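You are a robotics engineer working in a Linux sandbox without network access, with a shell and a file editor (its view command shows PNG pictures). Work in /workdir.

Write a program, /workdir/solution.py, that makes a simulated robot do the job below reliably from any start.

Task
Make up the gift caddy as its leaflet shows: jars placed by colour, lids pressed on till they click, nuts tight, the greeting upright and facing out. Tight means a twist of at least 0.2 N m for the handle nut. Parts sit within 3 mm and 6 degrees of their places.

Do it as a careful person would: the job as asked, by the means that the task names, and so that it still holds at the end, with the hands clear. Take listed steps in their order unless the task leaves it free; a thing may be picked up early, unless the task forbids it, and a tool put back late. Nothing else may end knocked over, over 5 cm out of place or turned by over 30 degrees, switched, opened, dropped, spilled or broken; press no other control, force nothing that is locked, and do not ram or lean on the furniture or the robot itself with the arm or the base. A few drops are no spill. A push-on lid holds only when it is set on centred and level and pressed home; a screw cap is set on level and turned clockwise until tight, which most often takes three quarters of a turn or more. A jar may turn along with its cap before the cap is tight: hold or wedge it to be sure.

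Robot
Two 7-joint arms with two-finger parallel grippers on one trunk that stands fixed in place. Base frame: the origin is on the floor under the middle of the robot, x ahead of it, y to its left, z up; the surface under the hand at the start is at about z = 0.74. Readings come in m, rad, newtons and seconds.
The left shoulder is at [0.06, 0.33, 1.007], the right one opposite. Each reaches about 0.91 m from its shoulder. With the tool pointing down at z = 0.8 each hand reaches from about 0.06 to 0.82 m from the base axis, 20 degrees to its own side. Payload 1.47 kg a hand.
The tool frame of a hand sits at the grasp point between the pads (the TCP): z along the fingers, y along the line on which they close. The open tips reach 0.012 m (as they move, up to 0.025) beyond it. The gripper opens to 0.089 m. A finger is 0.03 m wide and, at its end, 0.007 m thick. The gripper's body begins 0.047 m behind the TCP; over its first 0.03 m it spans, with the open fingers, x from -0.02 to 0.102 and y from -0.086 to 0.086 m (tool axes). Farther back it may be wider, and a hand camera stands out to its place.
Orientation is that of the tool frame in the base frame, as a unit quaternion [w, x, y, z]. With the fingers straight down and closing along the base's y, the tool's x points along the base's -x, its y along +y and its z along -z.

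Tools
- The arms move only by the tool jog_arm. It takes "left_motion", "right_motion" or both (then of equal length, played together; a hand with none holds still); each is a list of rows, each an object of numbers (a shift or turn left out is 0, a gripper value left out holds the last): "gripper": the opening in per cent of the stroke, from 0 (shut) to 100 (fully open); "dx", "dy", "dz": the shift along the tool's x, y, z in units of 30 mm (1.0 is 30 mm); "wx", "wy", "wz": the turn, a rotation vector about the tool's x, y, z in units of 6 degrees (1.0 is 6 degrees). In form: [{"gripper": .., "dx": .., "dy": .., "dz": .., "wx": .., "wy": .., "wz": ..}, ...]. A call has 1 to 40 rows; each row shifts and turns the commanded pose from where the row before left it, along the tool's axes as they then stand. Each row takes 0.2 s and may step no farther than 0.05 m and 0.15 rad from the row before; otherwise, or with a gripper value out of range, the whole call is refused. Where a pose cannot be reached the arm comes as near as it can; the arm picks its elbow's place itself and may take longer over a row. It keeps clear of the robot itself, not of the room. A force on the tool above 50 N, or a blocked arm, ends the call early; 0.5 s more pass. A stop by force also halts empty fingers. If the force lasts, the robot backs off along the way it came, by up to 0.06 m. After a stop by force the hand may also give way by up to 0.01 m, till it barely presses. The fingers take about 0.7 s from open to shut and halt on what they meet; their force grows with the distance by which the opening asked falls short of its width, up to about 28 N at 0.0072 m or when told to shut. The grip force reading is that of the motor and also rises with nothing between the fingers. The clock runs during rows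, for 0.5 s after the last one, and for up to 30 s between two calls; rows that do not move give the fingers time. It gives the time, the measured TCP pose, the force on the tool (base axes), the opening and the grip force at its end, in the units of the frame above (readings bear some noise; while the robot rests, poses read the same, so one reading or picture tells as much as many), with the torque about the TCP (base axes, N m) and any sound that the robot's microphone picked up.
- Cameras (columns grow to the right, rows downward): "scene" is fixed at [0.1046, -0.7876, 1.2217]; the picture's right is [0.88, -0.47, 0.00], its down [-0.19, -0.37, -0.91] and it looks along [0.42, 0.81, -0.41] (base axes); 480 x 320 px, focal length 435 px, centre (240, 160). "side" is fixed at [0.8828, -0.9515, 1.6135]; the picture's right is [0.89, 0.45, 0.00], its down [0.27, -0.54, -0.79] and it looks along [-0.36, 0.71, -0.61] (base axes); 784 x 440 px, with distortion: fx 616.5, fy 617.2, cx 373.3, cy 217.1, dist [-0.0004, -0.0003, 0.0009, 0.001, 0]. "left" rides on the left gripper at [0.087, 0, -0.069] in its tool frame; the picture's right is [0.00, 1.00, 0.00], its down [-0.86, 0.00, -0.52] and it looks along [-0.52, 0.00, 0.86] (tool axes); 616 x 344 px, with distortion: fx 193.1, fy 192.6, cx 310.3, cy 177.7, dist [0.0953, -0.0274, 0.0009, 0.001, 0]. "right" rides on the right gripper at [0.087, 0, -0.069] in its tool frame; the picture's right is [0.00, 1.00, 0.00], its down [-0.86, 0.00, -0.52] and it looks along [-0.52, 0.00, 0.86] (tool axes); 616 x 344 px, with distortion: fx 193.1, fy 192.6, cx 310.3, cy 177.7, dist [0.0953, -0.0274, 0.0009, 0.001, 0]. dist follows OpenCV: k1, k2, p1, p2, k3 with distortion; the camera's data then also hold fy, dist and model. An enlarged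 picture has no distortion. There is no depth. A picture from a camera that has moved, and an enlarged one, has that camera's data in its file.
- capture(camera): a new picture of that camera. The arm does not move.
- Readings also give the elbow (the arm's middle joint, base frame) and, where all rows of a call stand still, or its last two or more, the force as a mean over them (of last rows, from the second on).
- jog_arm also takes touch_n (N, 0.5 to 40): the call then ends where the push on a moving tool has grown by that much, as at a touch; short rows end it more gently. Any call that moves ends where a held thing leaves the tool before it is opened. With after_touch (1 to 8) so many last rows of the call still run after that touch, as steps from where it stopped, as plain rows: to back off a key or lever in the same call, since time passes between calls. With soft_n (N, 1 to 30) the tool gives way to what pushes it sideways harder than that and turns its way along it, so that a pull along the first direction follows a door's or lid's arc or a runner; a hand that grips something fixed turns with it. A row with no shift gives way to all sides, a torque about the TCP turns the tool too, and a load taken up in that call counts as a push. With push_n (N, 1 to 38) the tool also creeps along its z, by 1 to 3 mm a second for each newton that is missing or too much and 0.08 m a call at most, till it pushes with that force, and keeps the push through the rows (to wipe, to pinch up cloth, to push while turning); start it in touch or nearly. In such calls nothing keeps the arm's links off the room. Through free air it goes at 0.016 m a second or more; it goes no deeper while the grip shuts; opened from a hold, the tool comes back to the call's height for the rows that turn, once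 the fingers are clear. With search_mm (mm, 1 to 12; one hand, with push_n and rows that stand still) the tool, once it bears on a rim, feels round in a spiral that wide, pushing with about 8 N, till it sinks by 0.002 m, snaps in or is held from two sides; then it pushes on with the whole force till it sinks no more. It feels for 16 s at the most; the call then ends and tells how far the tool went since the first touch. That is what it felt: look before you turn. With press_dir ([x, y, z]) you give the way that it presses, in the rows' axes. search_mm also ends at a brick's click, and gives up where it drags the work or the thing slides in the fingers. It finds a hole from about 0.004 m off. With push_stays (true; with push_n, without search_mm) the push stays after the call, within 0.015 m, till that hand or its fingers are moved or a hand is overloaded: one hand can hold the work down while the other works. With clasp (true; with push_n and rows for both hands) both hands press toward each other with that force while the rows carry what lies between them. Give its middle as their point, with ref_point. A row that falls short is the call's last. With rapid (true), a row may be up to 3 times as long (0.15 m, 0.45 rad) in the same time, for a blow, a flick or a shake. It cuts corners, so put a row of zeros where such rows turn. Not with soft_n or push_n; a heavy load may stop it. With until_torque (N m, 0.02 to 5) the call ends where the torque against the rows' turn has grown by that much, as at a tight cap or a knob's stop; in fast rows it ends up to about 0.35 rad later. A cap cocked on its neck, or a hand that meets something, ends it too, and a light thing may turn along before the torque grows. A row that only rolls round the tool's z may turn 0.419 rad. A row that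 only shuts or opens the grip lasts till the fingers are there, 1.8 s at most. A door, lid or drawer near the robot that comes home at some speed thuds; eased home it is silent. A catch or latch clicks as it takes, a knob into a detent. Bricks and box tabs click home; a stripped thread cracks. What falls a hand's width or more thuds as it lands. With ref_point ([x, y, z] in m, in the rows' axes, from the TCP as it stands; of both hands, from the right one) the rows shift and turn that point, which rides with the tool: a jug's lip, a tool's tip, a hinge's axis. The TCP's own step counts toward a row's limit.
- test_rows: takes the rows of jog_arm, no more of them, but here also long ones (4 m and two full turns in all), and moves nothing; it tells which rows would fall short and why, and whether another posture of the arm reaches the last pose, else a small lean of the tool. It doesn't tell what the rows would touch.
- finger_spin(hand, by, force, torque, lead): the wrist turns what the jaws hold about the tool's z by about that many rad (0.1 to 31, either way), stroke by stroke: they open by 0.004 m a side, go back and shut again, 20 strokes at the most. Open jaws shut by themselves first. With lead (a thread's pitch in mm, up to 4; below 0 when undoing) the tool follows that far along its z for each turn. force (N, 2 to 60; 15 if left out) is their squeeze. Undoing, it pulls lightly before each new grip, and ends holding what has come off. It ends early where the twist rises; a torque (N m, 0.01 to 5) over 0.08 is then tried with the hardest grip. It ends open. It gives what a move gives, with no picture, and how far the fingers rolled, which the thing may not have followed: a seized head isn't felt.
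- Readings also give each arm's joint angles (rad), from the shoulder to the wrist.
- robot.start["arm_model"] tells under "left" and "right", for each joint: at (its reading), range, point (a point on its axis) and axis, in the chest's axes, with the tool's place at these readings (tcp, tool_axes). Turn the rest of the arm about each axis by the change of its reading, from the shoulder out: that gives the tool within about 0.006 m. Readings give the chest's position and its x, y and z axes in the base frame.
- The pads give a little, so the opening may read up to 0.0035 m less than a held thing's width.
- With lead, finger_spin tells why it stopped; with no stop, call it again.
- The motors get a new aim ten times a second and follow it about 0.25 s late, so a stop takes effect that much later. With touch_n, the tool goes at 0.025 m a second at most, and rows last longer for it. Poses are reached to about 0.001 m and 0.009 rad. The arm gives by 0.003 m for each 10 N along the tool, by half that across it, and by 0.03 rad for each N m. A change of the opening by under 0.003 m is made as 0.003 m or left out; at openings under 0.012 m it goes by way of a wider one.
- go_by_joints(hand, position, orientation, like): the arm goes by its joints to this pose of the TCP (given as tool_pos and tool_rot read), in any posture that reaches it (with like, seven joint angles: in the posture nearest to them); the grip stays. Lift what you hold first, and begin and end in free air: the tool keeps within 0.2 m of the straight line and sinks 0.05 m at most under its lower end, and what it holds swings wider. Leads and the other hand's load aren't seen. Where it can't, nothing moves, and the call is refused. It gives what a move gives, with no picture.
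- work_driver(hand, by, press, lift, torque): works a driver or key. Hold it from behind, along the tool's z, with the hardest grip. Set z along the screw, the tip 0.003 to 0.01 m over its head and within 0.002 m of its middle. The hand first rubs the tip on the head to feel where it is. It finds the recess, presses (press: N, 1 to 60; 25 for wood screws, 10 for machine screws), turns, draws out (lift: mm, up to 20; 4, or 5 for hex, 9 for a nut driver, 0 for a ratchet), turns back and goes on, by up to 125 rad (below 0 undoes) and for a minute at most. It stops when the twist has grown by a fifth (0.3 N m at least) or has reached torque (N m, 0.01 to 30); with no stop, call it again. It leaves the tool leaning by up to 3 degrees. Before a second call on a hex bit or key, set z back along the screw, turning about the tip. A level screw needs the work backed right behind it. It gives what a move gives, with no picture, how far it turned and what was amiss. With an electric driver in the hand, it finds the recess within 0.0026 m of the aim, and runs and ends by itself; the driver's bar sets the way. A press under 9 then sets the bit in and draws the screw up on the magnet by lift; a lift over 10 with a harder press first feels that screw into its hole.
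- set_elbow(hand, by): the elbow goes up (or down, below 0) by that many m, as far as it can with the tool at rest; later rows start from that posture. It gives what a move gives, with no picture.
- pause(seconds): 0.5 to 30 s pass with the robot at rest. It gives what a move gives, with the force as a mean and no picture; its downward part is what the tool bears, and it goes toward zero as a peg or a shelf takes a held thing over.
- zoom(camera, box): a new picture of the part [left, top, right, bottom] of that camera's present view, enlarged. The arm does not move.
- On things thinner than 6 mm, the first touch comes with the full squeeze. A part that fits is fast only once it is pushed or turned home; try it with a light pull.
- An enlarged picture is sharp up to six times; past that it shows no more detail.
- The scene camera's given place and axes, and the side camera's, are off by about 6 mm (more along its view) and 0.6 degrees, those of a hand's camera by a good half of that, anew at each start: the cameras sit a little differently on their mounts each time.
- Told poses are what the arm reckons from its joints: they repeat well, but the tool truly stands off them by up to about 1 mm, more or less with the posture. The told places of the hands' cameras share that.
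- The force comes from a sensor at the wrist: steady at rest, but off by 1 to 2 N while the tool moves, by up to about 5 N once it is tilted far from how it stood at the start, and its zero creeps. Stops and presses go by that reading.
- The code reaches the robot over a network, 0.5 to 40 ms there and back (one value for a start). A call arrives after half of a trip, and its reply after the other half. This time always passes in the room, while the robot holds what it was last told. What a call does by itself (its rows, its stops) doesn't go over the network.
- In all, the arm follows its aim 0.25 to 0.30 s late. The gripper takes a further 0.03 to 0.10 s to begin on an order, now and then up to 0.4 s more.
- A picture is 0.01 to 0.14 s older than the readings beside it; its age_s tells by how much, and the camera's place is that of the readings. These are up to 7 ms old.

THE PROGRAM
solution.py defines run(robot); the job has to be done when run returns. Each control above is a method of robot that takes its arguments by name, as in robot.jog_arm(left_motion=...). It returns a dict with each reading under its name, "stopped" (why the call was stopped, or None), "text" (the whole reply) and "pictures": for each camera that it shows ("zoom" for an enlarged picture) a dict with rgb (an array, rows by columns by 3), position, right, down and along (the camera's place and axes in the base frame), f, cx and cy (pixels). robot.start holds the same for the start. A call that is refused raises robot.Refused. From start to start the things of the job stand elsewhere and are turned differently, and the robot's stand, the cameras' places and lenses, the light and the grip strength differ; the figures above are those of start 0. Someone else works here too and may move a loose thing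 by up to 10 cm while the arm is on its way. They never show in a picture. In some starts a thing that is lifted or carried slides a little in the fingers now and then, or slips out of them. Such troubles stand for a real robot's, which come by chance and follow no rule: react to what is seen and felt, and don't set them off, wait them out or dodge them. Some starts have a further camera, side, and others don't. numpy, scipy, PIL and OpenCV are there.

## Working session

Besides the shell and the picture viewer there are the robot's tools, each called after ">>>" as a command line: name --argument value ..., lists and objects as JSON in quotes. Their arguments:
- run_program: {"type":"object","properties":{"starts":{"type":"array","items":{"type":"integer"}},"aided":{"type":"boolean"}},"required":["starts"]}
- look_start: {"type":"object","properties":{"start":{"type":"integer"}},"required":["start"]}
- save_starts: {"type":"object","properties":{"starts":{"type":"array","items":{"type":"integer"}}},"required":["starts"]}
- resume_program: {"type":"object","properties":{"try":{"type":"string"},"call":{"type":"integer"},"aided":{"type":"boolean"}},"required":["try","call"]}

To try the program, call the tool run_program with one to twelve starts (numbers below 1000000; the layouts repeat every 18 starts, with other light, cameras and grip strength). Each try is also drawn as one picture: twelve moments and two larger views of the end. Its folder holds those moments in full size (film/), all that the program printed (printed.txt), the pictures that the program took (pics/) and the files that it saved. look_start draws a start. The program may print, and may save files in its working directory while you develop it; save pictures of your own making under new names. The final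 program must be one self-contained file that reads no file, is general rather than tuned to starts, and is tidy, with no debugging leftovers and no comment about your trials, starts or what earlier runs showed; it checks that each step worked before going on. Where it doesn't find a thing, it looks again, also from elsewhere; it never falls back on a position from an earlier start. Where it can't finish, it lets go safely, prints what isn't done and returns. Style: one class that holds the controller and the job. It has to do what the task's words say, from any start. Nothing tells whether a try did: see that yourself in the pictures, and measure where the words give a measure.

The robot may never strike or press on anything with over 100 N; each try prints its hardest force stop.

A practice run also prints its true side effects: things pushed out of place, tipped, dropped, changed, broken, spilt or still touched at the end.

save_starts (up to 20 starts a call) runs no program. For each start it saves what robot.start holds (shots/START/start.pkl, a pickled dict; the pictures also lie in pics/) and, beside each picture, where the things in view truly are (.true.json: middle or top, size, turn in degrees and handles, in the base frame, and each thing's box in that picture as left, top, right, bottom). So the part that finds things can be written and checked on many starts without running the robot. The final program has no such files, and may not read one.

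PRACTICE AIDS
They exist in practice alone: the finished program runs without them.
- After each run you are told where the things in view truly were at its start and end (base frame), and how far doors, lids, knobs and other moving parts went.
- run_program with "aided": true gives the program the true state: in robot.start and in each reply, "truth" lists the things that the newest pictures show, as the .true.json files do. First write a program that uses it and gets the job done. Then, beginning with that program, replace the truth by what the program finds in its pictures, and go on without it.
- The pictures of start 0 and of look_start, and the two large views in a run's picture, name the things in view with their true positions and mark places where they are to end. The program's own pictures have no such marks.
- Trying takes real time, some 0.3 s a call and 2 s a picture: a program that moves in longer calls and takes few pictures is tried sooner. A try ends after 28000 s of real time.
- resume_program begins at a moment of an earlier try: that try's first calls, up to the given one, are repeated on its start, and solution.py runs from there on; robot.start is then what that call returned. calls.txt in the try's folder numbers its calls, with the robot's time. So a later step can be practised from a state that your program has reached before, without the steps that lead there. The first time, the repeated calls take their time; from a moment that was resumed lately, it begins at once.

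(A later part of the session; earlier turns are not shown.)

```bash
cd /workdir; cat src/p3_fit.py src/p4_find.py
```

```text
# ---------------------------------------------------------------- fitting shapes to pictures

def make_view(shot, hand, tool, mount, opening, gains):
    """An undistorted picture with its camera's pose and the pixels that the hand itself leaves free."""
    rgb = np.asarray(shot["rgb"])
    tone = cv2.GaussianBlur(np.sqrt(rgb.astype(np.float32) / 255 + 0.02), (0, 0), 0.7)
    grain = max(float(np.median(np.linalg.norm(np.diff(tone, axis=1), axis=2))), 0.002)
    view = Record(rgb=rgb, tone=tone, grain=grain, f=shot["f"], centre=np.array([shot["cx"], shot["cy"]]) - 0.5,
                  hand=hand, tool=tool, camera=tool @ mount, free=np.ones(rgb.shape[:2], np.uint8), gains=gains, maps={})
    body = hand_at(opening + 0.002).shape
    for solid in [body[0], *body[6:]]:
        corners = carry(inverse(mount), rim(solid, 1.5 * MM))
        cv2.fillConvexPoly(view.free, cv2.convexHull(np.round(project(view, corners)).astype(np.int32)), 0)
    return view


def project(view, points):
    """Pixel places of points that are given in the camera's frame."""
    return points[..., :2] / np.maximum(points[..., 2:], 0.01) * view.f + view.centre


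def sample(image, pixels):
    flat = pixels.reshape(-1, 2).astype(np.float32)
    padded = np.resize(flat, (len(flat) // 1000 + 1, 1000, 2))
    values = cv2.remap(image, padded, None, cv2.INTER_LINEAR, borderMode=cv2.BORDER_REPLICATE)
    return values.reshape(-1, *image.shape[2:])[:len(flat)].reshape(*pixels.shape[:-1], *image.shape[2:])


def shown(view, pixels, margin=4):
    """Which pixels lie in the picture and not on the hand."""
    inside = ((pixels > margin) & (pixels < np.array(view.rgb.shape[1::-1]) - 1 - margin)).all(-1)
    return inside & (sample(view.free, pixels) > 0)


def unhidden(view, points, others):
    """Which points (base frame) lie in the picture with neither the hand nor the other things before them."""
    local = carry(inverse(view.camera), points)
    seen = shown(view, project(view, local)) & (local[:, 2] > 0.02)
    for other, frame in others:
        back = inverse(frame)
        seen[seen] = ~hides(other.shape, carry(back, points[seen]), carry(back, view.camera[:3, 3]))
    return seen


def visible_edges(model, frame, view, others):
    """The model's edge points and their directions, as far as the view shows them."""
    eye = carry(inverse(frame), view.camera[:3, 3])
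    sides = outline(model.drawn, eye, model.step)
    points, tangents = (np.vstack(pair) for pair in zip(model.edges, sides))
    seen = ~hides(model.drawn, points, eye)
    seen &= np.linalg.norm(np.cross(unit(eye - points), tangents), axis=1) > 0.15
    seen[seen] = unhidden(view, carry(frame, points[seen]), others)
    return points[seen], tangents[seen]


def edge_normals(view, to_camera, points, tangents):
    pixels = project(view, carry(to_camera, points))
    along = unit(project(view, carry(to_camera, points + 0.1 * MM * tangents)) - pixels)
    return pixels, along[..., ::-1] * (1, -1)


def nearest_edges(view, pixels, normals, reach):
    """For each pixel, how far along its normal the picture's edge lies, and how clear that is (0 to 1)."""
    steps = np.arange(-np.ceil(2 * reach) - 2, np.ceil(2 * reach) + 2.1, 0.5)
    line = pixels[:, None] + normals[:, None] * steps[:, None]
    along = normals[:, None, ::-1] * (-1, 1)
    profile = sum(sample(view.tone, line + shift * along) for shift in (-1.5, 0, 1.5)) / 3
    slope = np.linalg.norm(profile[:, 2:] - profile[:, :-2], axis=2)
    before, middle, after = slope[:, :-2], slope[:, 1:-1], slope[:, 2:]
    steps = steps[2:-2]
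    clear = np.clip(middle / (middle + 4 * view.grain) * 1.25 - 0.25, 0, 1)
    best = ((middle >= before) & (middle > after)) * np.sqrt(middle) * clear * np.exp(-0.5 * (steps / reach) ** 2)
    at = np.arange(len(pixels)), best.argmax(1)
    fine = 0.25 * (after[at] - before[at]) / np.maximum(2 * middle[at] - before[at] - after[at], 1e-6)
    return steps[at[1]] + np.clip(fine, -0.5, 0.5), clear[at] * (best[at] > 0)


def fit_edges(sightings, placed, spread, reaches):
    """Adjust some figures till the models' edges lie on the pictures' edges.

    sightings: (view, model, other things) for each picture; placed(figures) gives for each of them the poses
    of the camera and of the model. The figures start at zero and are expected within `spread` of it; each
    round looks for edges within its reach (mm). Each camera may also point a little off, as the arm's posture has it.
    Returns the figures and, for each sighting, the share of the model's edges that were found.
    """
    count = len(spread)
    spread = np.r_[spread, np.full(3 * len(sightings), 0.0015)]
    figures = np.zeros(len(spread))

    def pointed(values):
        return [(camera @ pose(rotation=turn(off)), frame)
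                for (camera, frame), off in zip(placed(values[:count]), values[count:].reshape(-1, 3))]

    for reach in reaches:
        marks = []
        for (view, model, others), (camera, frame) in zip(sightings, pointed(figures)):
            view = Record(**{**vars(view), "camera": camera})
            points, tangents = visible_edges(model, frame, view, others)
            pixels, normals = edge_normals(view, inverse(camera) @ frame, points, tangents)
            per_mm = view.f * MM / max(carry(inverse(camera) @ frame, model.middle)[2], 0.05)
            fine = max(1.0, 0.3 * per_mm)
            offsets, clear = nearest_edges(view, pixels, normals, max(fine, reach * per_mm))
            marks.append(Record(view=view, points=points, normals=normals / fine, clear=clear,
                                goals=pixels + normals * offsets[:, None],
                                reach=np.full(len(points), max(1.0, reach * per_mm / fine))))

        def misses(values):
            return [((project(m.view, carry(inverse(camera) @ frame, m.points)) - m.goals) * m.normals).sum(1)
                    for m, (camera, frame) in zip(marks, pointed(values))]

        miss = np.concatenate(misses(figures))
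        clear, reach = np.concatenate([m.clear for m in marks]), np.concatenate([m.reach for m in marks])
        slopes = np.stack([(np.concatenate(misses(figures + 1e-5 * row)) - miss) / 1e-5
                           for row in block_diag(np.eye(count), np.tile(np.eye(3), len(marks)))], 1)
        owner = np.repeat(np.eye(len(marks)), [len(m.points) for m in marks], 0)
        slopes = np.hstack([slopes[:, :count], np.tile(slopes[:, count:], len(marks)) * np.repeat(owner, 3, 1)])
        change = np.zeros(len(spread))
        for scale in np.geomspace(reach, np.maximum(0.4, reach / 4), 6) if len(miss) else ():
            weight = 0.25 * clear / (1 + ((miss + slopes @ change) / scale) ** 2) ** 2 / scale ** 2
            change = -np.linalg.solve((slopes.T * weight) @ slopes + np.diag(spread ** -2.0),
                                      (slopes.T * weight) @ miss + figures / spread ** 2)
        figures = figures + change
    found = [np.mean((np.abs(miss) < 1.0) & (m.clear > 0.25)) if len(miss) >= 10 else np.nan
             for m, miss in zip(marks, misses(figures))]
    return figures[:count], np.array(found)


def fit_pose(model, frame, views, others, shift, twist, reaches=(4, 3, 2, 1, 0.5), axes=None):
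    """The pose near the given one that suits the views best, and the share of its edges found (nan if none is in view).

    It is expected within `shift` (mm) along and `twist` (degrees) about each of the base's or the given axes.
    """
    pivot = pose(carry(frame, model.middle), axes)

    def moved(figures):
        return pivot @ nudge(figures) @ inverse(pivot) @ frame

    figures, found = fit_edges([(view, model, others) for view in views],
                               lambda values: [(view.camera, moved(values)) for view in views],
                               np.r_[np.array(shift) * MM, np.radians(twist)], reaches)
    return moved(figures), np.nan if np.isnan(found).all() else np.nanmean(found)


def align(view, model, frame, others):
    """Turn the view's camera a little, so that a known thing shows in its place. Returns the share of its edges found."""
    def turned(figures):
        return view.camera @ pose(rotation=turn(figures))

    figures, found = fit_edges([(view, model, others)], lambda values: [(turned(values), frame)], (0.005, 0.005, 0.003),
                               (5, 3, 2, 1, 0.5))
    if found[0] > 0.4:
        view.camera = turned(figures)
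    return np.nan_to_num(found[0])


def edge_field(view, blur=0):
    """The picture's edges, blurred by so many pixels. Each is the cosine and sine of twice its normal's angle."""
    if 0 not in view.maps:
        across, down = (cv2.Sobel(view.tone, cv2.CV_32F, *order, scale=1 / 8) for order in ((1, 0), (0, 1)))
        doubled = np.dstack([(across ** 2 - down ** 2).sum(2), 2 * (across * down).sum(2)])
        size = np.sqrt(np.linalg.norm(doubled, axis=2))
        ridge = cv2.Canny(*((slope * 20 / view.grain).astype(np.int16) for slope in (across, down)), 25, 45, L2gradient=True)
        view.maps[0] = unit(doubled) * ((ridge > 0) * view.free * size / (size + 2 * view.grain))[..., None].astype(np.float32)
    if blur not in view.maps:
        view.maps[blur] = cv2.GaussianBlur(view.maps[0], (0, 0), blur) * 2.5 * blur
    return view.maps[blur]


def edge_support(view, points, tangents, blur):
    """How well (up to 1) the picture's edges run along the tangents at these points, all in the camera's frame."""
    pixels = project(view, points)
    x, y = np.moveaxis(unit(tangents[..., :2] * points[..., 2:] - points[..., :2] * tangents[..., 2:]), -1, 0)
    width = np.clip(round(blur * view.f / max(np.median(points[..., 2]), 0.05)), 1, 12)
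    field = sample(edge_field(view, int(width)), pixels)
    return np.clip(field[..., 0] * (y * y - x * x) - 2 * field[..., 1] * x * y, -0.3, 1)


def fit_load(model, tool, in_hand, views, others):
    """How a thing truly lies in the hand, and the share of its edges found. It may have slid and turned between the pads."""
    slides = np.array([at(x, 0, z + 12) @ spin(1, pitch) @ at(0, 0, -12) for x in range(-16, 17, 2) for z in range(-8, 21, 2)
                       for pitch in range(-27, 28, 3)])
    frames, scores = tool @ slides @ in_hand, np.zeros(len(slides))
    for view in views:
        points, tangents = (values[::3] for values in visible_edges(model, tool @ in_hand, view, others))
        change = (inverse(view.camera) @ frames).astype(np.float32)
        turns = change[:, :3, :3].transpose(0, 2, 1)
        if len(points) > 3:
            scores += edge_support(view, points @ turns + change[:, None, :3, 3], tangents @ turns, 1.2 * MM).mean(1)
    fits = [fit_pose(model, frame, views, others, (2, 0.4, 2), (0.3, 2, 0.3), (4, 3, 2, 1, 0.5, 0.3), tool)
            for frame in (tool @ in_hand, frames[scores.argmax()])]
    frame, found = fits[int(fits[1][1] > fits[0][1] + 0.06)]
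    return inverse(tool) @ frame, found


def fit_mount(views, caddy, others):
    """How the camera truly sits on the hand, from its views of the caddy. Also the caddy's pose and the share found."""
    def solved(figures):
        return MOUNT @ nudge(figures[:6]), caddy @ nudge(figures[6:])

    def placed(figures):
        mount, frame = solved(figures)
        return [(view.tool @ mount, frame) for view in views]

    spread = np.r_[np.full(3, 4 * MM), np.full(3, 0.012), 8 * MM, 8 * MM, 0.02 * MM, 0.001, 0.001, 0.03]
    figures, found = fit_edges([(view, MODELS["caddy"], others) for view in views], placed, spread,
                               (7, 6, 5, 4, 3, 2, 1, 0.5, 0.3))
    return *solved(figures), float(np.min(np.nan_to_num(found)))


# ---------------------------------------------------------------- finding things by their colours

def white_balance(rgb):
    """Gains for red, green and blue that make the grey parts of the picture neutral."""
    pixels = np.asarray(rgb)[::2, ::2].reshape(-1, 3).astype(np.float32)
    pixels = pixels[(pixels.min(1) > 60) & (pixels.max(1) < 245)]
    gains = np.ones(3, np.float32)
    for tolerance in (0.25, 0.15, 0.1, 0.07):
        balanced = pixels * gains
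        grey = pixels[balanced.min(1) > (1 - tolerance) * balanced.max(1)]
        if len(grey) > 100:
            gains = 1 / np.median(grey / grey.mean(1, keepdims=True), 0)
    return gains


def tint(view, colour, blur=1):
    """A mask of the pixels that have the colour, blurred by so many pixels."""
    if (colour, blur) not in view.maps:
        balanced = cv2.GaussianBlur(view.rgb.astype(np.float32), (0, 0), 0.8) * view.gains / 255
        hue, saturation, value = cv2.split(cv2.cvtColor(balanced, cv2.COLOR_RGB2HSV))
        mask = np.any([((hue - first) % 360 < last - first) & (saturation >= least) & (saturation <= most)
                       for first, last, least, most in COLOURS[colour]], 0) & (value > 0.06)
        view.maps[colour, blur] = cv2.GaussianBlur(mask.astype(np.float32), (0, 0), blur)
    return view.maps[colour, blur]


def blinded(view, others):
    """The view without the pixels that the other things take up."""
    free = view.free.copy()
    for other, frame in others:
        for solid in other.shape:
            corners = carry(inverse(view.camera) @ frame, rim(solid, 2 * MM))
            if corners[:, 2].min() > 0.02:
                cv2.fillConvexPoly(free, cv2.convexHull(np.round(project(view, corners)).astype(np.int32)), 0)
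    return Record(**{**vars(view), "free": free})


def coloured_share(patches, frames, views, blur):
    """For each pose, the share of the patches' points that the views show in the patches' colours."""
    hits, seen = np.zeros((2, len(frames)))
    for view, (colour, rows) in product(views, patches):
        change = (inverse(view.camera) @ frames).astype(np.float32)
        points, normals = (rows[:, i:i + 3] @ change[:, :3, :3].transpose(0, 2, 1) for i in (0, 3))
        points += change[:, None, :3, 3]
        pixels = project(view, points)
        weight = np.clip(-(normals * unit(points)).sum(2) - 0.15, 0, 1) * shown(view, pixels, 1) * (points[..., 2] > 0.02)
        width = np.clip(round(blur * view.f / np.linalg.norm(change[:, :3, 3], axis=1).mean()), 1, 12)
        hits += (weight * sample(tint(view, colour, int(width)), pixels)).sum(1)
        seen += weight.sum(1)
    return hits / (seen + 0.02 * sum(len(rows) for _, rows in patches) + 1e-6)


def agreement(model, frames, views, blur=MM):
    """For each pose, how much more the views show the model's colours on it than beside it (up to 1)."""
    frames = np.asarray(frames)
    return coloured_share(model.painted, frames, views, blur) - 0.7 * coloured_share(model.beside, frames, views, blur)


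def presence(model, views, places):
    """For each place, how much of the model's colours the views show round it (up to 1)."""
    hits, seen = np.zeros((2, len(places)))
    for view in views:
        local = carry(inverse(view.camera), places)
        pixels = project(view, local)
        width = int(view.f * min(model.half[0], 0.026) / np.linalg.norm(local.mean(0))) * 2 + 1
< truncated lines 275-435 >
...frames = [board @ pose((x, y, TABLE_TOP - BOARD_TOP)) @ spin(2, yaw) @ spin(1, 29)
              for x in np.arange(0.17, 0.3, 0.012) for y in np.arange(-0.12, 0.22, 0.012) for yaw in range(-20, 21, 5)]
    model = MODELS["leaflet"]
    frame, score = climb(model, frames[agreement(model, frames, views, 0.006).argmax()], views, 0.008, 2)
    return frame if score > 0.5 else None


def find_plates(views, wanted, racks, others):
    """The plates that stand in the racks, as (kind, pose), up to the wanted number of each kind."""
    offers = []
    for rack, kind in product(racks, PLATES):
        if wanted.get(kind) and rack.model.half[1] < MODELS[kind].half[1] and (kind == "plaque") == (rack is racks[-1]):
            frame, found = fit_pose(MODELS[kind], rack.frame, views, others, (1, 4, 0.01), (0.01, 0.01, 1),
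                                    (3, 2, 1, 0.5), rack.frame)
            offers.append((np.nan_to_num(found), kind, frame))
    found = []
    for share, kind, frame in sorted(offers, key=lambda offer: -offer[0]):
        if share > 0.5 and sum(kind == other for other, _ in found) < wanted[kind] \
                and gap(MODELS[kind], frame, [(MODELS[other], place) for other, place in found]) > 0:
            found.append((kind, frame))
    return found


# ---------------------------------------------------------------- finding a thing however it lies

def strange_edges(view, colour, others):
    """The picture's edges of this colour (or any) that no known thing accounts for, or None if there are none.

    For each of their pixels this gives its ray, and the normal of the plane through the eye and the edge;
    for each pixel of the picture, which of them is nearest and how far (pixels) it is.
    """
    field = edge_field(view)
    rows, columns = np.nonzero(field.any(2) & (tint(view, colour, 2) > 0.12 if colour else True))
    known = [np.full((1, 4), -99.0)]
    for model, frame in others:
        pixels, normals = edge_normals(view, inverse(view.camera) @ frame, *visible_edges(model, frame, view, others))
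        known.append(np.c_[pixels, 3 * (normals ** 2 @ (1, -1)), 6 * normals.prod(1)])
    strange = KDTree(np.vstack(known)).query(np.c_[columns, rows, 3 * unit(field[rows, columns])])[0] > 2.2
    rows, columns = rows[strange], columns[strange]
    if len(rows) == 0:
        return None
    blank = np.ones_like(view.free)
    blank[rows, columns] = 0
    distance, labels = cv2.distanceTransformWithLabels(blank, cv2.DIST_L2, 5, labelType=cv2.DIST_LABEL_PIXEL)
    angle = 0.5 * np.arctan2(*field[rows, columns].T[::-1])
    rays = np.c_[(np.c_[columns, rows] - view.centre) / view.f, np.ones(len(rows))]
    planes = np.cross(rays, np.c_[-np.sin(angle), np.cos(angle), 0 * angle])
    return Record(view=view, rays=unit(rays) @ view.camera[:3, :3].T, planes=unit(planes) @ view.camera[:3, :3].T,
                  nearest=labels - 1, distance=distance)


def trace(own, rest, middle, reach):
    """Follow the rays of one view's edges to where the other views agree best. Returns rows of point and direction."""
    eye, heights = own.view.camera[:3, 3], np.arange(TABLE_TOP - MM, SAFE_Z, 0.8 * MM)
    chosen = np.flatnonzero(np.linalg.norm(np.cross(own.rays, middle - eye), axis=1) < reach)
    chosen = chosen[::len(chosen) // 2500 + 1]
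    rays, planes = own.rays[chosen], own.planes[chosen]
    points = (eye + rays[:, None] * ((heights - eye[2]) / np.minimum(rays[:, 2:], -0.1))[..., None]).astype(np.float32)
    weights, nearest = [], []
    for other in rest:
        pixels = project(other.view, carry(inverse(other.view.camera), points)).round()
        columns, rows = np.moveaxis(np.clip(pixels, 0, np.array(other.distance.shape[::-1]) - 1).astype(int), -1, 0)
        blur = max(1.0, 0.8 * MM * other.view.f / np.linalg.norm(other.view.camera[:3, 3] - middle))
        weights.append(np.exp(-0.5 * (other.distance[rows, columns] / blur) ** 2))
        nearest.append(other.nearest[rows, columns])
    ray, step = np.nonzero(sum(weights) > 1.6)
    normals = np.stack([other.planes[table[ray, step]] for other, table in zip(rest, nearest)], 1)
    askew = unit(np.cross(normals, planes[ray, None])) @ normals.transpose(0, 2, 1)
    votes = np.stack([table[ray, step] for table in weights], 1)[:, None] * np.exp(-50 * askew ** 2)
    votes = votes[np.arange(len(votes)), votes.sum(2).argmax(1)]
    scores = np.zeros(points.shape[:2])
    scores[ray, step] = votes.sum(1)
    best = (step == scores.argmax(1)[ray]) & (votes.sum(1) > 1.6)
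    normals = np.hstack([normals[best] * np.sqrt(votes[best, :, None]), planes[ray[best], None]])
    spread, axes = np.linalg.eigh(normals.transpose(0, 2, 1) @ normals)
    return np.c_[points[ray[best], step[best]], axes[:, :, 0]][spread[:, 1] > 0.03]


def wires(views, colour, middle, reach, others):
    """Points in space on the edges of unknown things, their directions, and how well each lines up with its neighbours."""
    edges = [found for view in views if (found := strange_edges(view, colour, others))]
    found = np.vstack([np.zeros((0, 6))] + [trace(own, [other for other in edges if other is not own], middle, reach)
                                            for own in edges if len(edges) > 2])
    for model, frame in others:
        found = found[distance_to(model.shape, carry(inverse(frame), found[:, :3])) > MM]
    points, tangents = found[:, :3], found[:, 3:]
    distance, near = KDTree(points).query(points, 40, distance_upper_bound=0.006)
    near = np.where(np.isfinite(distance), near, np.arange(len(points))[:, None])
    off = points[near] - points[:, None]
    along, aside = np.abs((off * tangents[:, None]).sum(2)), np.linalg.norm(np.cross(off, tangents[:, None]), axis=2)
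    in_line = (along > 0.5 * MM) & (aside < 0.7 * MM + 0.2 * along) & (np.abs((tangents[near] * tangents[:, None]).sum(2)) > 0.93)
    share = in_line.sum(1) / (np.isfinite(distance).sum(1) + 5)
    return Record(points=points[share > 0.07], tangents=tangents[share > 0.07], share=share[share > 0.07])


def edge_pairs(points, tangents, weights, span, count, chance):
    """Random pairs of edge points, up to `span` apart: figures that don't depend on a pair's pose, and a frame that does."""
    a, b = chance.choice(len(points), (2, 300000), p=weights / weights.sum())
    length, x = np.linalg.norm(points[b] - points[a], axis=1), unit(points[b] - points[a])
    s, t = (tangents[end] * chance.choice((-1, 1), (len(end), 1)) for end in (a, b))
    across = [np.cross(x, tangent) for tangent in (s, t)]
    good = np.flatnonzero((length > span / 4) & (length < span) & ((across[0] * across[1]).sum(1) > -0.1)
                          & (np.linalg.norm(sum(across), axis=1) > 0.7))[:count]
    x, y = x[good], unit(sum(across)[good])
    axes = np.stack([x, y, np.cross(x, y)], 2)
    figures = np.c_[length[good] / MM, 8 * (s[good, None] @ axes)[:, 0], 8 * (t[good, None] @ axes)[:, 0]]
    return figures, poses((points[a[good]] + points[b[good]]) / 2, axes)


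def wire_guesses(model, wire):
    """Poses at which many of the model's edges run along the wires, best first."""
    def marks(points, tangents):
        """Edge points as places in a space where those of like direction are near each other."""
        return np.concatenate([points / MM, 4 * tangents ** 2, 5.7 * tangents * np.roll(tangents, 1, -1)], -1)

    if len(wire.points) < 20:
        return []
    chance, span = np.random.default_rng(0), min(2 * model.half.max(), 0.09)
    seen, places = edge_pairs(wire.points, wire.tangents, wire.share ** 2, span, 6000, chance)
    known, origins = edge_pairs(*model.edges, np.ones(len(model.edges[0])), span, 100000, chance)
    distance, match = KDTree(known).query(seen, 4, distance_upper_bound=2.5)
    frames = places[np.nonzero(np.isfinite(distance))[0]] @ np.linalg.inv(origins[match[np.isfinite(distance)]])
    tree = KDTree(marks(wire.points, wire.tangents))
    for number, reach in ((40, 4), (120, 5), (120, 5), (120, 4), (120, 3), (120, 2.5), (120, 2.5), (120, 2.5)):
        pick = chance.permutation(len(model.edges[0]))[:number]
        points, tangents = (values[pick] @ frames[:, :3, :3].transpose(0, 2, 1) for values in model.edges)
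        distance, near = tree.query(marks(points + frames[:, None, :3, 3], tangents), distance_upper_bound=1.5 * reach)
        near = np.minimum(near, len(wire.points) - 1)
        fit = np.exp(-2 * (distance / reach) ** 2) * np.sqrt(wire.share[near])
        frames, points, tangents, near, fit = (values[np.argsort(-fit.sum(1))[:400]] for values in (frames, points, tangents, near, fit))
        across = np.eye(3) - tangents[..., None] * tangents[..., None, :]
        slopes = np.concatenate([across, np.cross(points[..., None, :], across) / 0.03], -1)
        weighted = (slopes * fit[..., None, None]).swapaxes(-1, -2)
        miss = wire.points[near] - points - frames[:, None, :3, 3]
        step = np.linalg.solve((weighted @ slopes).sum(1) + 0.2 * np.eye(6), (weighted @ miss[..., None]).sum(1))[..., 0]
        frames = poses(frames[:, :3, 3] + step[:, :3], turns_of(step[:, 3:] / 0.03) @ frames[:, :3, :3])
    return list(frames)


def colour_guesses(model, views, middle, reach, others):
    """Poses near the middle at which the views show the model's colours, best first."""
    chance = np.random.default_rng(0)
    places = np.mgrid[-reach:reach:0.006, -reach:reach:0.006, TABLE_TOP + model.half.min():BOARD_TOP + 0.1:0.006]
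    places = places.reshape(3, -1).T + middle * (1, 1, 0)
    places = places[np.argsort(-presence(model, views, places))[:6000]]
    for other, frame in others:
        places = places[distance_to(other.shape, carry(inverse(frame), places)) > 0.8 * model.half.min()]
    found = []
    while len(places) and len(found) < 8:
        near = np.linalg.norm(places - places[0], axis=1) < 0.02
        middles, places = chance.choice(places[near], 1500), places[~near]
        turns = Rotation.from_quat(chance.normal(size=(1500, 4))).as_matrix()
        for spread in (1, 0.7, 0.5, 0.3, 0.2, 0.1):
            frames = poses(middles - turns @ model.middle, turns)
            scores = agreement(model, frames, views, (0.7 + 2 * spread) * MM)
            for other, frame in others:
                scores -= 20 * np.maximum(0.9 * model.half.min() - distance_to(other.shape, carry(inverse(frame), middles)), 0)
            best = np.argsort(-scores)[np.arange(300) % 15]
            middles = middles[best] + chance.normal(0, 5 * MM * spread, (300, 3))
            turns = turns_of(chance.normal(0, 0.25 * spread, (300, 3))) @ turns[best]
        found.append((scores.max(), frames[scores.argmax()]))
    return [frame for _, frame in sorted(found, key=lambda entry: -entry[0])]


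def guesses(kind, views, middle, reach, others, board):
    """A few different poses near the middle at which such a thing may lie."""
    model, kept = MODELS[kind], []
    colour = model.painted[0][0] if model.painted else None
    for frame in colour_guesses(model, views, middle, reach, others) if kind in JARS \
            else wire_guesses(model, wires(views, colour, middle, reach, others)):
        if len(kept) < 5 and all(max(misplacement(kind, frame @ turned, other)) > 0.005
                                 for other in kept for turned in likenesses(kind)):
            kept.append(frame)
    if kind in JARS:
        kept += [frame for frame, _ in candidates(kind, views, middle, reach, board, 2)]
    return kept


def ends_matched(model, frame, views, others):
    """The pose slid along the thing's length till its cross edges lie best on those in the pictures."""
    shifts = np.arange(-25, 26)[:, None] * MM * frame[:3, 1]
    scores = -np.linalg.norm(shifts, axis=1)
    for view in views:
        points, tangents = visible_edges(model, frame, view, [])
        points, tangents = carry(frame, points[np.abs(tangents[:, 1]) < 0.8]), tangents[np.abs(tangents[:, 1]) < 0.8] @ frame[:3, :3].T
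        if len(points):
            points = points + shifts[:, None]
            seen = unhidden(view, points.reshape(-1, 3), others).reshape(len(shifts), -1)
            scores += (seen * edge_support(view, carry(inverse(view.camera), points), tangents @ view.camera[:3, :3], MM)).sum(1)
    return pose(shifts[scores.argmax()]) @ frame


def levelled(kind, frame, others):
    """The pose with a slight lean taken out and set down on what lies just under it, or None if it leans more."""
    model, up = MODELS[kind], frame[2, :3]
    slight = np.abs(up) < 0.16
    if kind in ROUND:
        slight[:2] = np.hypot(*up[:2]) < 0.16
    if slight.sum() < (1 if kind in ROUND else 2):
        return None
    middle = carry(frame, model.middle)
    frame = pose(middle) @ inverse(aimed(frame[:3, :3] @ (up * ~slight))) @ pose(-middle) @ frame
    frame = lifted(frame, 0.003)
    drop = gap(model, frame, others, 0.007)
    return lifted(frame, -drop) if 0 < drop < 0.006 else None


def locate(kind, frames, views, others, seats):
    """The exact pose, near one of the given ones, of a thing that rests on the others or on one of its seats, or None."""
    model, offers = MODELS[kind], []
    for frame, turned in product(frames, [pose()] if kind in PRINT else likenesses(kind)):
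        frame, _ = fit_pose(model, frame @ turned, views, others, (4, 4, 4), (6, 6, 6), (4, 3, 2))
        frame = frame if kind in ROUND else ends_matched(model, frame, views, others)
        frame, found = fit_pose(model, frame, views, others, (3, 3, 3), (4, 4, 4), (1.5, 1, 0.5, 0.5))
        level = levelled(kind, frame, others)
        if level is not None:
            level, share = fit_pose(model, level, views, others, (2, 2, 0.01), (0.01, 0.01, 3), (2, 1, 0.5, 0.5))
            frame, found = (level, share) if share > found - 0.13 else (frame, found)
        coloured = coloured_share(model.painted, frame @ np.array(likenesses(kind)), views, MM).max() if model.painted else 1
        afloat = abs(gap(model, frame, others, 0.008))
        apart = min(distance_to(other.shape, carry(inverse(place) @ frame, model.middle)) for other, place in others)
        if found > 0.6 and coloured > 0.5 and any(np.all(np.array(misplacement(kind, frame, seat)) < (0.004, 0.009)) for seat in seats):
            afloat, apart = 0.0, np.inf
        count = sum(len(visible_edges(model, frame, view, others)[0]) for view in views)
        print("  LOC", kind, round(found, 2), round(coloured, 2), round(afloat * 1000, 1), count, (carry(frame, model.middle) * 1000).round(1), round(lean(frame)), level is frame)  # DEV
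        if found > 0.5 and coloured > 0.2 and afloat < 0.006 and apart > 0.4 * model.half.min() - MM:
            offers.append(((found - 0.45 - 30 * max(afloat - MM, 0)) * count, frame))
    frame = max(offers, key=lambda offer: offer[0])[1] if offers else None
    return right_way(kind, frame, views, others) if offers and kind in PRINT and (kind not in JARS or 45 < lean(frame) < 135) else frame
```

```bash
cd /workdir; cat src/p5_control.py
```

```text
# ---------------------------------------------------------------- the controller and the job

def remembered(method):
    """Work a plan out only once for the same arguments, till the job forgets its plans."""
    @wraps(method)
    def recall(self, *arguments):
        key = method, *(value.tobytes() if isinstance(value, np.ndarray) else id(value) if isinstance(value, Record) else value
                        for value in arguments)
        if key not in self.plans:
            self.plans[key] = method(self, *arguments)
        return self.plans[key]

    return recall


class CaddyJob:
    """Drives the two arms through the leaflet's steps. A step that goes wrong raises RuntimeError."""

    def __init__(self, robot):
        self.robot = robot
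        self.state = robot.start
        chest = pose(self.state["chest position"])
        self.chains = {hand: arm_chain(self.state["arm_model"][hand], chest) for hand in HANDS}
        self.aim = {hand: self.tool(hand) for hand in HANDS}
        self.aim_exact = dict.fromkeys(HANDS, False)
        self.mount = dict.fromkeys(HANDS, MOUNT)
        self.gains = {}
        self.held = dict.fromkeys(HANDS)
        self.board = Record(name="board", model=MODELS["board"], frame=None)
        self.caddy = Record(name="caddy", model=MODELS["caddy"], frame=None)
        self.leaflet = Record(name="leaflet", model=MODELS["leaflet"], frame=None)
        self.racks = []
        self.things = [Record(name=f"{kind} {i}", kind=kind, model=MODELS[kind], frame=None, last_seen=None, home=None,
                              studied=False, fastened=False, grasp=None, in_hand=None, put=None,
                              tries=0, bumps=0, slides=0, troubles=0)
                       for i, (kind, _, _) in enumerate(sum(STEPS, []))]
        self.steps = [[Record(name=f"place {i}", kind=kind, anchor=self.caddy, home=home, entry=entry * MM, thing=None)
                       for i, (kind, home, entry) in enumerate(step)] for step in STEPS]
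        self.focus = None
        self.in_doubt = False
        self.sweeps = 0
        self.failures = Counter()
        self.plans = {}

    # ------------------------------------------------------------ readings and the room

    def call(self, control, **arguments):
        """Use one of the robot's controls, and notice if a hand has lost its load. Returns why it stopped, or None."""
        try:
            self.state = getattr(self.robot, control)(**arguments)
        except self.robot.Refused as refusal:
            raise RuntimeError(f"{control} was refused: {refusal}") from None
        stopped = self.state["stopped"]
        for hand, thing in self.held.items():
            if thing and ("left the tool" in (stopped or "") or self.opening(hand) < max(thing.grasp.width - 0.008, MM)):
                self.lose_aim(hand)
                self.held[hand], thing.frame = None, self.tool(hand) @ thing.in_hand
                self.lose(thing)
                raise RuntimeError(f"the {thing.kind} slipped out")
        return stopped

    def tool(self, hand):
        w, x, y, z = self.state[hand + "_tool_rot"]
        return pose(self.state[hand + "_tool_pos"], Rotation.from_quat([x, y, z, w]).as_matrix())

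    def opening(self, hand):
        return self.state[hand + "_opening"]

    def joints(self, hand):
        return np.array(self.state[hand + "_joint angles"])

    def inward(self, hand, point):
        """The level direction from the point toward the arm's shoulder."""
        return unit((self.chains[hand].points[0] - point) * (1, 1, 0))

    def bodies(self, hand, frame=pose()):
        """The hand and what it holds, each with its pose in the tool's frame, or with the tool at the given pose."""
        thing = self.held[hand]
        return [(hand_at(self.opening(hand)), frame)] + ([(thing.model, frame @ thing.in_hand)] if thing else [])

    def supports(self):
        return [(self.board.model, self.board.frame), (TABLE, self.board.frame)]

    def obstacles(self, *without):
        """What stands on the board and the table, as far as it is known."""
        return [(thing.model, thing.frame) for thing in (self.caddy, self.leaflet, *self.racks, *self.things)
                if thing.frame is not None and thing not in without and thing not in self.held.values()]

    def loose(self):
        """The things that lie about, as far as they have been found."""
        return [thing for thing in self.things if thing.frame is not None and thing.home is None and thing not in self.held.values()]

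    def missing(self):
        return [thing for thing in self.things if thing.frame is None]

    @staticmethod
    def middle(thing):
        return carry(thing.frame, thing.model.middle)

    @staticmethod
    def lose(thing):
        thing.last_seen, thing.frame, thing.studied, thing.fastened = thing.frame, None, False, False

    def place_caddy(self, frame):
        self.caddy.frame = frame
        for thing in self.things:
            if thing.home is not None:
                thing.frame = frame @ thing.home

    # ------------------------------------------------------------ moving

    def jog(self, hand, frames, **options):
        """Lead the tool through the poses, one row each. Returns why it stopped, or None."""
        for first in range(0, len(frames), 40):
            way, rows = [self.aim[hand], *frames[first:first + 40]], []
            for before, after in zip(way, way[1:]):
                step = inverse(before) @ after
                values = np.r_[step[:3, 3] / 0.03, turn_vector(step) / np.radians(6)].round(7)
                rows.append(dict(zip(("dx", "dy", "dz", "wx", "wy", "wz"), map(float, values))))
            stopped = self.call("jog_arm", **{hand + "_motion": rows}, **options)
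            self.aim[hand] = way[-1]
            if stopped:
                self.lose_aim(hand)
                if "row's line" in stopped:
                    line = [blend(a, b, share) for a, b in zip(way, way[1:]) for share in np.linspace(0, 1, 21)]
                    self.aim[hand] = min(line, key=lambda frame: stride(frame, self.aim[hand], 0.005))
                return stopped
        return None

    def lose_aim(self, hand):
        self.aim[hand], self.aim_exact[hand] = self.tool(hand), False

    def through(self, hand, waypoints, step=0.025):
        """The poses of the rows that lead straight from one waypoint to the next."""
        return [frame for a, b in zip([self.aim[hand], *waypoints], waypoints) for frame in straight(a, b, step)]

    def move(self, hand, *waypoints, step=0.025, settle=3):
        """Go through free air from waypoint to waypoint, and let the arm come to rest."""
        stopped = self.jog(hand, self.through(hand, waypoints, step) + [waypoints[-1]] * settle)
        if stopped:
            raise RuntimeError(stopped)
        if np.linalg.norm(self.tool(hand)[:3, 3] - waypoints[-1][:3, 3]) > 0.005:
            self.lose_aim(hand)
            raise RuntimeError(f"the {hand} hand fell short")

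    def creep(self, hand, *waypoints, step=0.02):
        """Go from waypoint to waypoint, ready to stop at a touch."""
        if self.jog(hand, self.through(hand, waypoints, step) + [waypoints[-1]] * 3, touch_n=8):
            raise RuntimeError("something is in the way")

    def arrive(self, hand, goal):
        """Bring the tool exactly to a pose close by. Returns the shift by which its aim had to be put off for that.

        The motors leave out small steps, so each try comes from a little farther off.
        """
        shift = pose()
        for _ in range(3):
            self.move(hand, shift @ lifted(goal, 0.004) @ spin(2, 1.6), shift @ goal, step=0.012)
            miss = (goal - self.tool(hand))[:3, 3] * (1, 1, 0)
            print("ARRIVE", show(self.tool(hand), goal), end=" ")  # DEV
            if np.linalg.norm(miss) < 0.7 * MM:
                break
            shift = pose(0.8 * miss) @ shift
        return self.aim[hand] @ inverse(goal)

    def posture(self, hand, frame):
        """Joint angles that reach the pose with the arm clear of the room, or None."""
        for swing in SWINGS:
            angles = joints_for(self.chains[hand], frame, swing)
            if angles is not None and arm_clear(self.chains[hand], angles, self.board.frame):
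                return angles
            if angles is None and not swing:
                break
        return None

    def set_posture(self, hand, swing):
        """Bring the elbow back to its place. Going by the joints also tells the exact pose that the arm is commanded to."""
        goal = self.aim[hand]
        angles = joints_for(self.chains[hand], goal, swing)
        if angles is None or abs(angles[6] - self.joints(hand)[6]) > 2 \
                or (abs(self.joints(hand)[2] - swing) < 0.25 and (self.aim_exact[hand] or self.held[hand])):
            return
        x, y, z, w = map(float, Rotation.from_matrix(goal[:3, :3]).as_quat())
        stopped = self.call("go_by_joints", hand=hand, position=goal[:3, 3].tolist(), orientation=[w, x, y, z],
                            like=angles.tolist())
        self.aim_exact[hand] = True
        if stopped:
            self.lose_aim(hand)
            raise RuntimeError(stopped)

    def ladder(self, hand, frame, height):
        """Poses that lead from this one up by the height, drawn toward the shoulder where the arm needs it, or None."""
        chain, inward = self.chains[hand], self.inward(hand, frame[:3, 3])
        rungs, pull = [frame], 0.0
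        for rise in np.linspace(0, height, int(np.ceil(max(height - MM, 0) / 0.02)) + 1)[1:]:
            while stretch(chain, pose(UP * rise + inward * pull) @ frame) > FULL_STRETCH - 0.003:
                pull += 0.003
                if pull > rise + 0.01:
                    return None
            rungs.append(pose(UP * rise + inward * pull) @ frame)
        return rungs

    def way_out(self, hand, frame, fingers):
        """Poses that lead the empty hand from this one back along its fingers and up above everything, or None."""
        backed = frame @ pose((0, 0, -0.012 - 0.06 * abs(frame[2, 1])))
        rungs = self.ladder(hand, backed, SAFE_Z - lowest([(fingers, pose())], backed))
        return rungs and [frame, *rungs]

    def crossing(self, hand, goal, swing):
        """Poses that lead to the goal by an even change of the joints, or None."""
        chain = self.chains[hand]
        begin, end = (joints_for(chain, frame, swing) for frame in (self.aim[hand], goal))
        if end is None:
            return None
        if begin is None or abs(begin[6] - self.joints(hand)[6]) > 2:
            begin = self.joints(hand)
        errors = inverse(forward(chain, begin)[0]) @ self.aim[hand], inverse(forward(chain, end)[0]) @ goal
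        return np.array([forward(chain, begin + (end - begin) * share)[0] @ blend(*errors, share)
                         for share in np.linspace(0, 1, 3 + int(np.abs(end - begin) @ (50, 50, 0, 30, 25, 25, 12)))])

    def detours(self, hand, crossing):
        """The crossing as it is and bent to either side, each raised to pass over what is in its way; the best first.

        An empty hand keeps above everything. A load is carried over the board, and low where the way is known.
        """
        thing, wanting = self.held[hand], skyline(self.obstacles())
        points = np.vstack([carry(place, body.hull) for body, place in self.bodies(hand)])
        points = points @ crossing[:, :3, :3].transpose(0, 2, 1)
        floor = crossing[:, 2, 3].copy()
        if thing and not self.in_doubt:
            floor[1:-1] = 0
        else:
            floor = np.maximum(floor, SAFE_Z - 0.002 - points[..., 2].min(1))
        shares, line = np.linspace(0, 1, len(crossing))[:, None], (crossing[-1] - crossing[0])[:3, 3]
        aside = unit(np.cross(UP, line)) if np.hypot(*line[:2]) > 0.02 else unit(crossing[0, :3, 3] * (1, 1, 0))
        offers = []
        for bend, skew in [(0, 1), *product((-0.04, 0.04, -0.08, 0.08, -0.13, 0.13), (0.5, 1, 2) if thing else (1,))]:
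            way = crossing.copy()
            way[:, :3, 3] += bend * np.sin(np.pi * shares ** skew) * aside
            swept = points + way[:, None, :3, 3]
            run = np.r_[0, np.cumsum(np.linalg.norm(np.diff(swept[:, ::20, :2], axis=0), axis=2).mean(1))]
            needed = np.maximum(way[:, 2, 3] + wanting(swept), floor)
            way[:, 2, 3] = (needed - np.abs(run[:, None] - run)).max(1)
            steps = np.linalg.norm(np.diff(np.vstack([crossing[0, :3, 3], way[:, :3, 3], crossing[-1, :3, 3]]), axis=0), axis=1)
            cost = steps.sum() * 0.03
            if thing:
                middles = way[:, :3, :3] @ carry(thing.in_hand, thing.model.middle) + way[:, :3, 3]
                brink = distance_to(TABLE.shape, carry(inverse(self.board.frame), middles - (0.07, 0.07, 0)) * (1, 1, 0) - 0.02 * UP)
                cost += (steps[1:] + steps[:-1]) / 2 @ (middles[:, 2] - BOARD_TOP + 3 * np.maximum(brink, 0))
            offers.append((cost, way))
        return [way for _, way in sorted(offers, key=lambda offer: offer[0])]

    def route(self, hand, goal, ahead=()):
        """The poses up, across and down to the goal, and a swing of the elbow that suits them and the poses ahead; or None."""
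        chain, bodies = self.chains[hand], self.bodies(hand)
        others = self.bodies(OTHER[hand], self.tool(OTHER[hand]))
        room = 0.55 * min(gap(body, end @ place, others) for end in (self.aim[hand], goal) for body, place in bodies)

        def suits(frame, swing):
            angles = joints_for(chain, frame, swing)
            return angles is not None and arm_clear(chain, angles, self.board.frame)

        for swing in SWINGS:
            crossing = self.crossing(hand, goal, swing) if all(suits(frame, swing) for frame in (goal, *ahead)) else None
            for way in self.detours(hand, crossing) if crossing is not None else ():
                up, down = (self.ladder(hand, end, (top - end)[2, 3]) for end, top in ((self.aim[hand], way[0]), (goal, way[-1])))
                if up is None or down is None:
                    continue
                way[:, :3, 3] += np.linspace((up[-1] - way[0])[:3, 3], (down[-1] - way[-1])[:3, 3], len(way))
                if all(stretch(chain, frame) < FULL_STRETCH and suits(frame, swing) for frame in way[4::4]) \
                        and all(gap(body, frame @ place, others) >= room for frame in (*up, *way[::2], *down) for body, place in bodies):
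                    return up, way, down[::-1], swing
        return None

    def travel(self, hand, goal, ahead=()):
        """Bring the hand to a pose in free air. The elbow wanders as the wrist rolls, and is set back on the way."""
        route = self.route(hand, goal, ahead)
        if route is None:
            raise RuntimeError(f"no free way for the {hand} hand")
        up, way, down, swing = route
        step = 0.03 if self.held[hand] else 0.045
        rows = self.through(hand, up[1:2], 0.007) + up[2:] + up[1:][-1:] * 2
        if abs(self.joints(hand)[2] - swing) > 0.3:
            self.move(hand, *rows, up[-1], step=step, settle=0)
            self.set_posture(hand, swing)
            rows = []
        last = mark = way[0]
        for frame, following in zip(way[1:-1], way[2:]):
            if stride(last, following, step) > 1:
                rows.append(last := frame)
                if angle_between(frame, mark) > 1.1 and angle_between(frame, goal) > 0.4:
                    self.move(hand, *rows, step=step, settle=0)
                    self.set_posture(hand, swing)
                    rows, mark = [], frame
        self.move(hand, *rows, *down[:1] * (len(down) > 1), *down, step=step)
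        self.set_posture(hand, swing)

    def park(self, hand, target=None, across=None):
        """Put the hand aside with its camera facing the target, and looking along `across` as far as it can."""
        board = np.array([0.55, 0.0]) if self.board.frame is None else self.board.frame[:2, 3]
        target = np.r_[board, 0] if target is None else target
        offers = []
        for x in (0.3, 0.37, 0.45, 0.53, 0.61):
            spot = np.array([x, board[1] + 0.4 * SIDE[hand], 1.0])
            sight = unit((target - spot) * (1, 1, 0))
            frame = pose(spot) @ spin(2, np.degrees(np.arctan2(sight[1], sight[0]))) @ spin(1, -20) @ DOWN
            slant = 1 if across is None else abs(sight @ across)
            moved = np.linalg.norm(spot - self.aim[hand][:3, 3])
            if self.posture(hand, frame) is not None and gap(hand_at(STROKE), frame, self.obstacles()) >= 0.03:
                offers.append((0.1 * moved - min(slant, 0.4), moved, frame))
        for _, moved, frame in sorted(offers, key=lambda offer: offer[0]):
            if moved < 0.01 and angle_between(frame, self.aim[hand]) < 0.35:
                break
            if self.route(hand, frame):
                self.travel(hand, frame)
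                break
        if not self.held[hand] and self.opening(hand) < STROKE - 0.01:
            self.set_grip(hand, STROKE)

    def make_way(self, hand):
        """Get the other hand out of this one's way."""
        other = OTHER[hand]
        middle = 0.0 if self.board.frame is None else self.board.frame[1, 3]
        if abs(SIDE[other] * (self.tool(other)[1, 3] - middle) - 0.4) > 0.01:
            self.park(other)

    def set_grip(self, hand, width):
        percent = float(np.clip(100 * width / STROKE, 0, 100))
        if self.call("jog_arm", **{hand + "_motion": [{"gripper": percent}, {}]}):
            self.lose_aim(hand)
```

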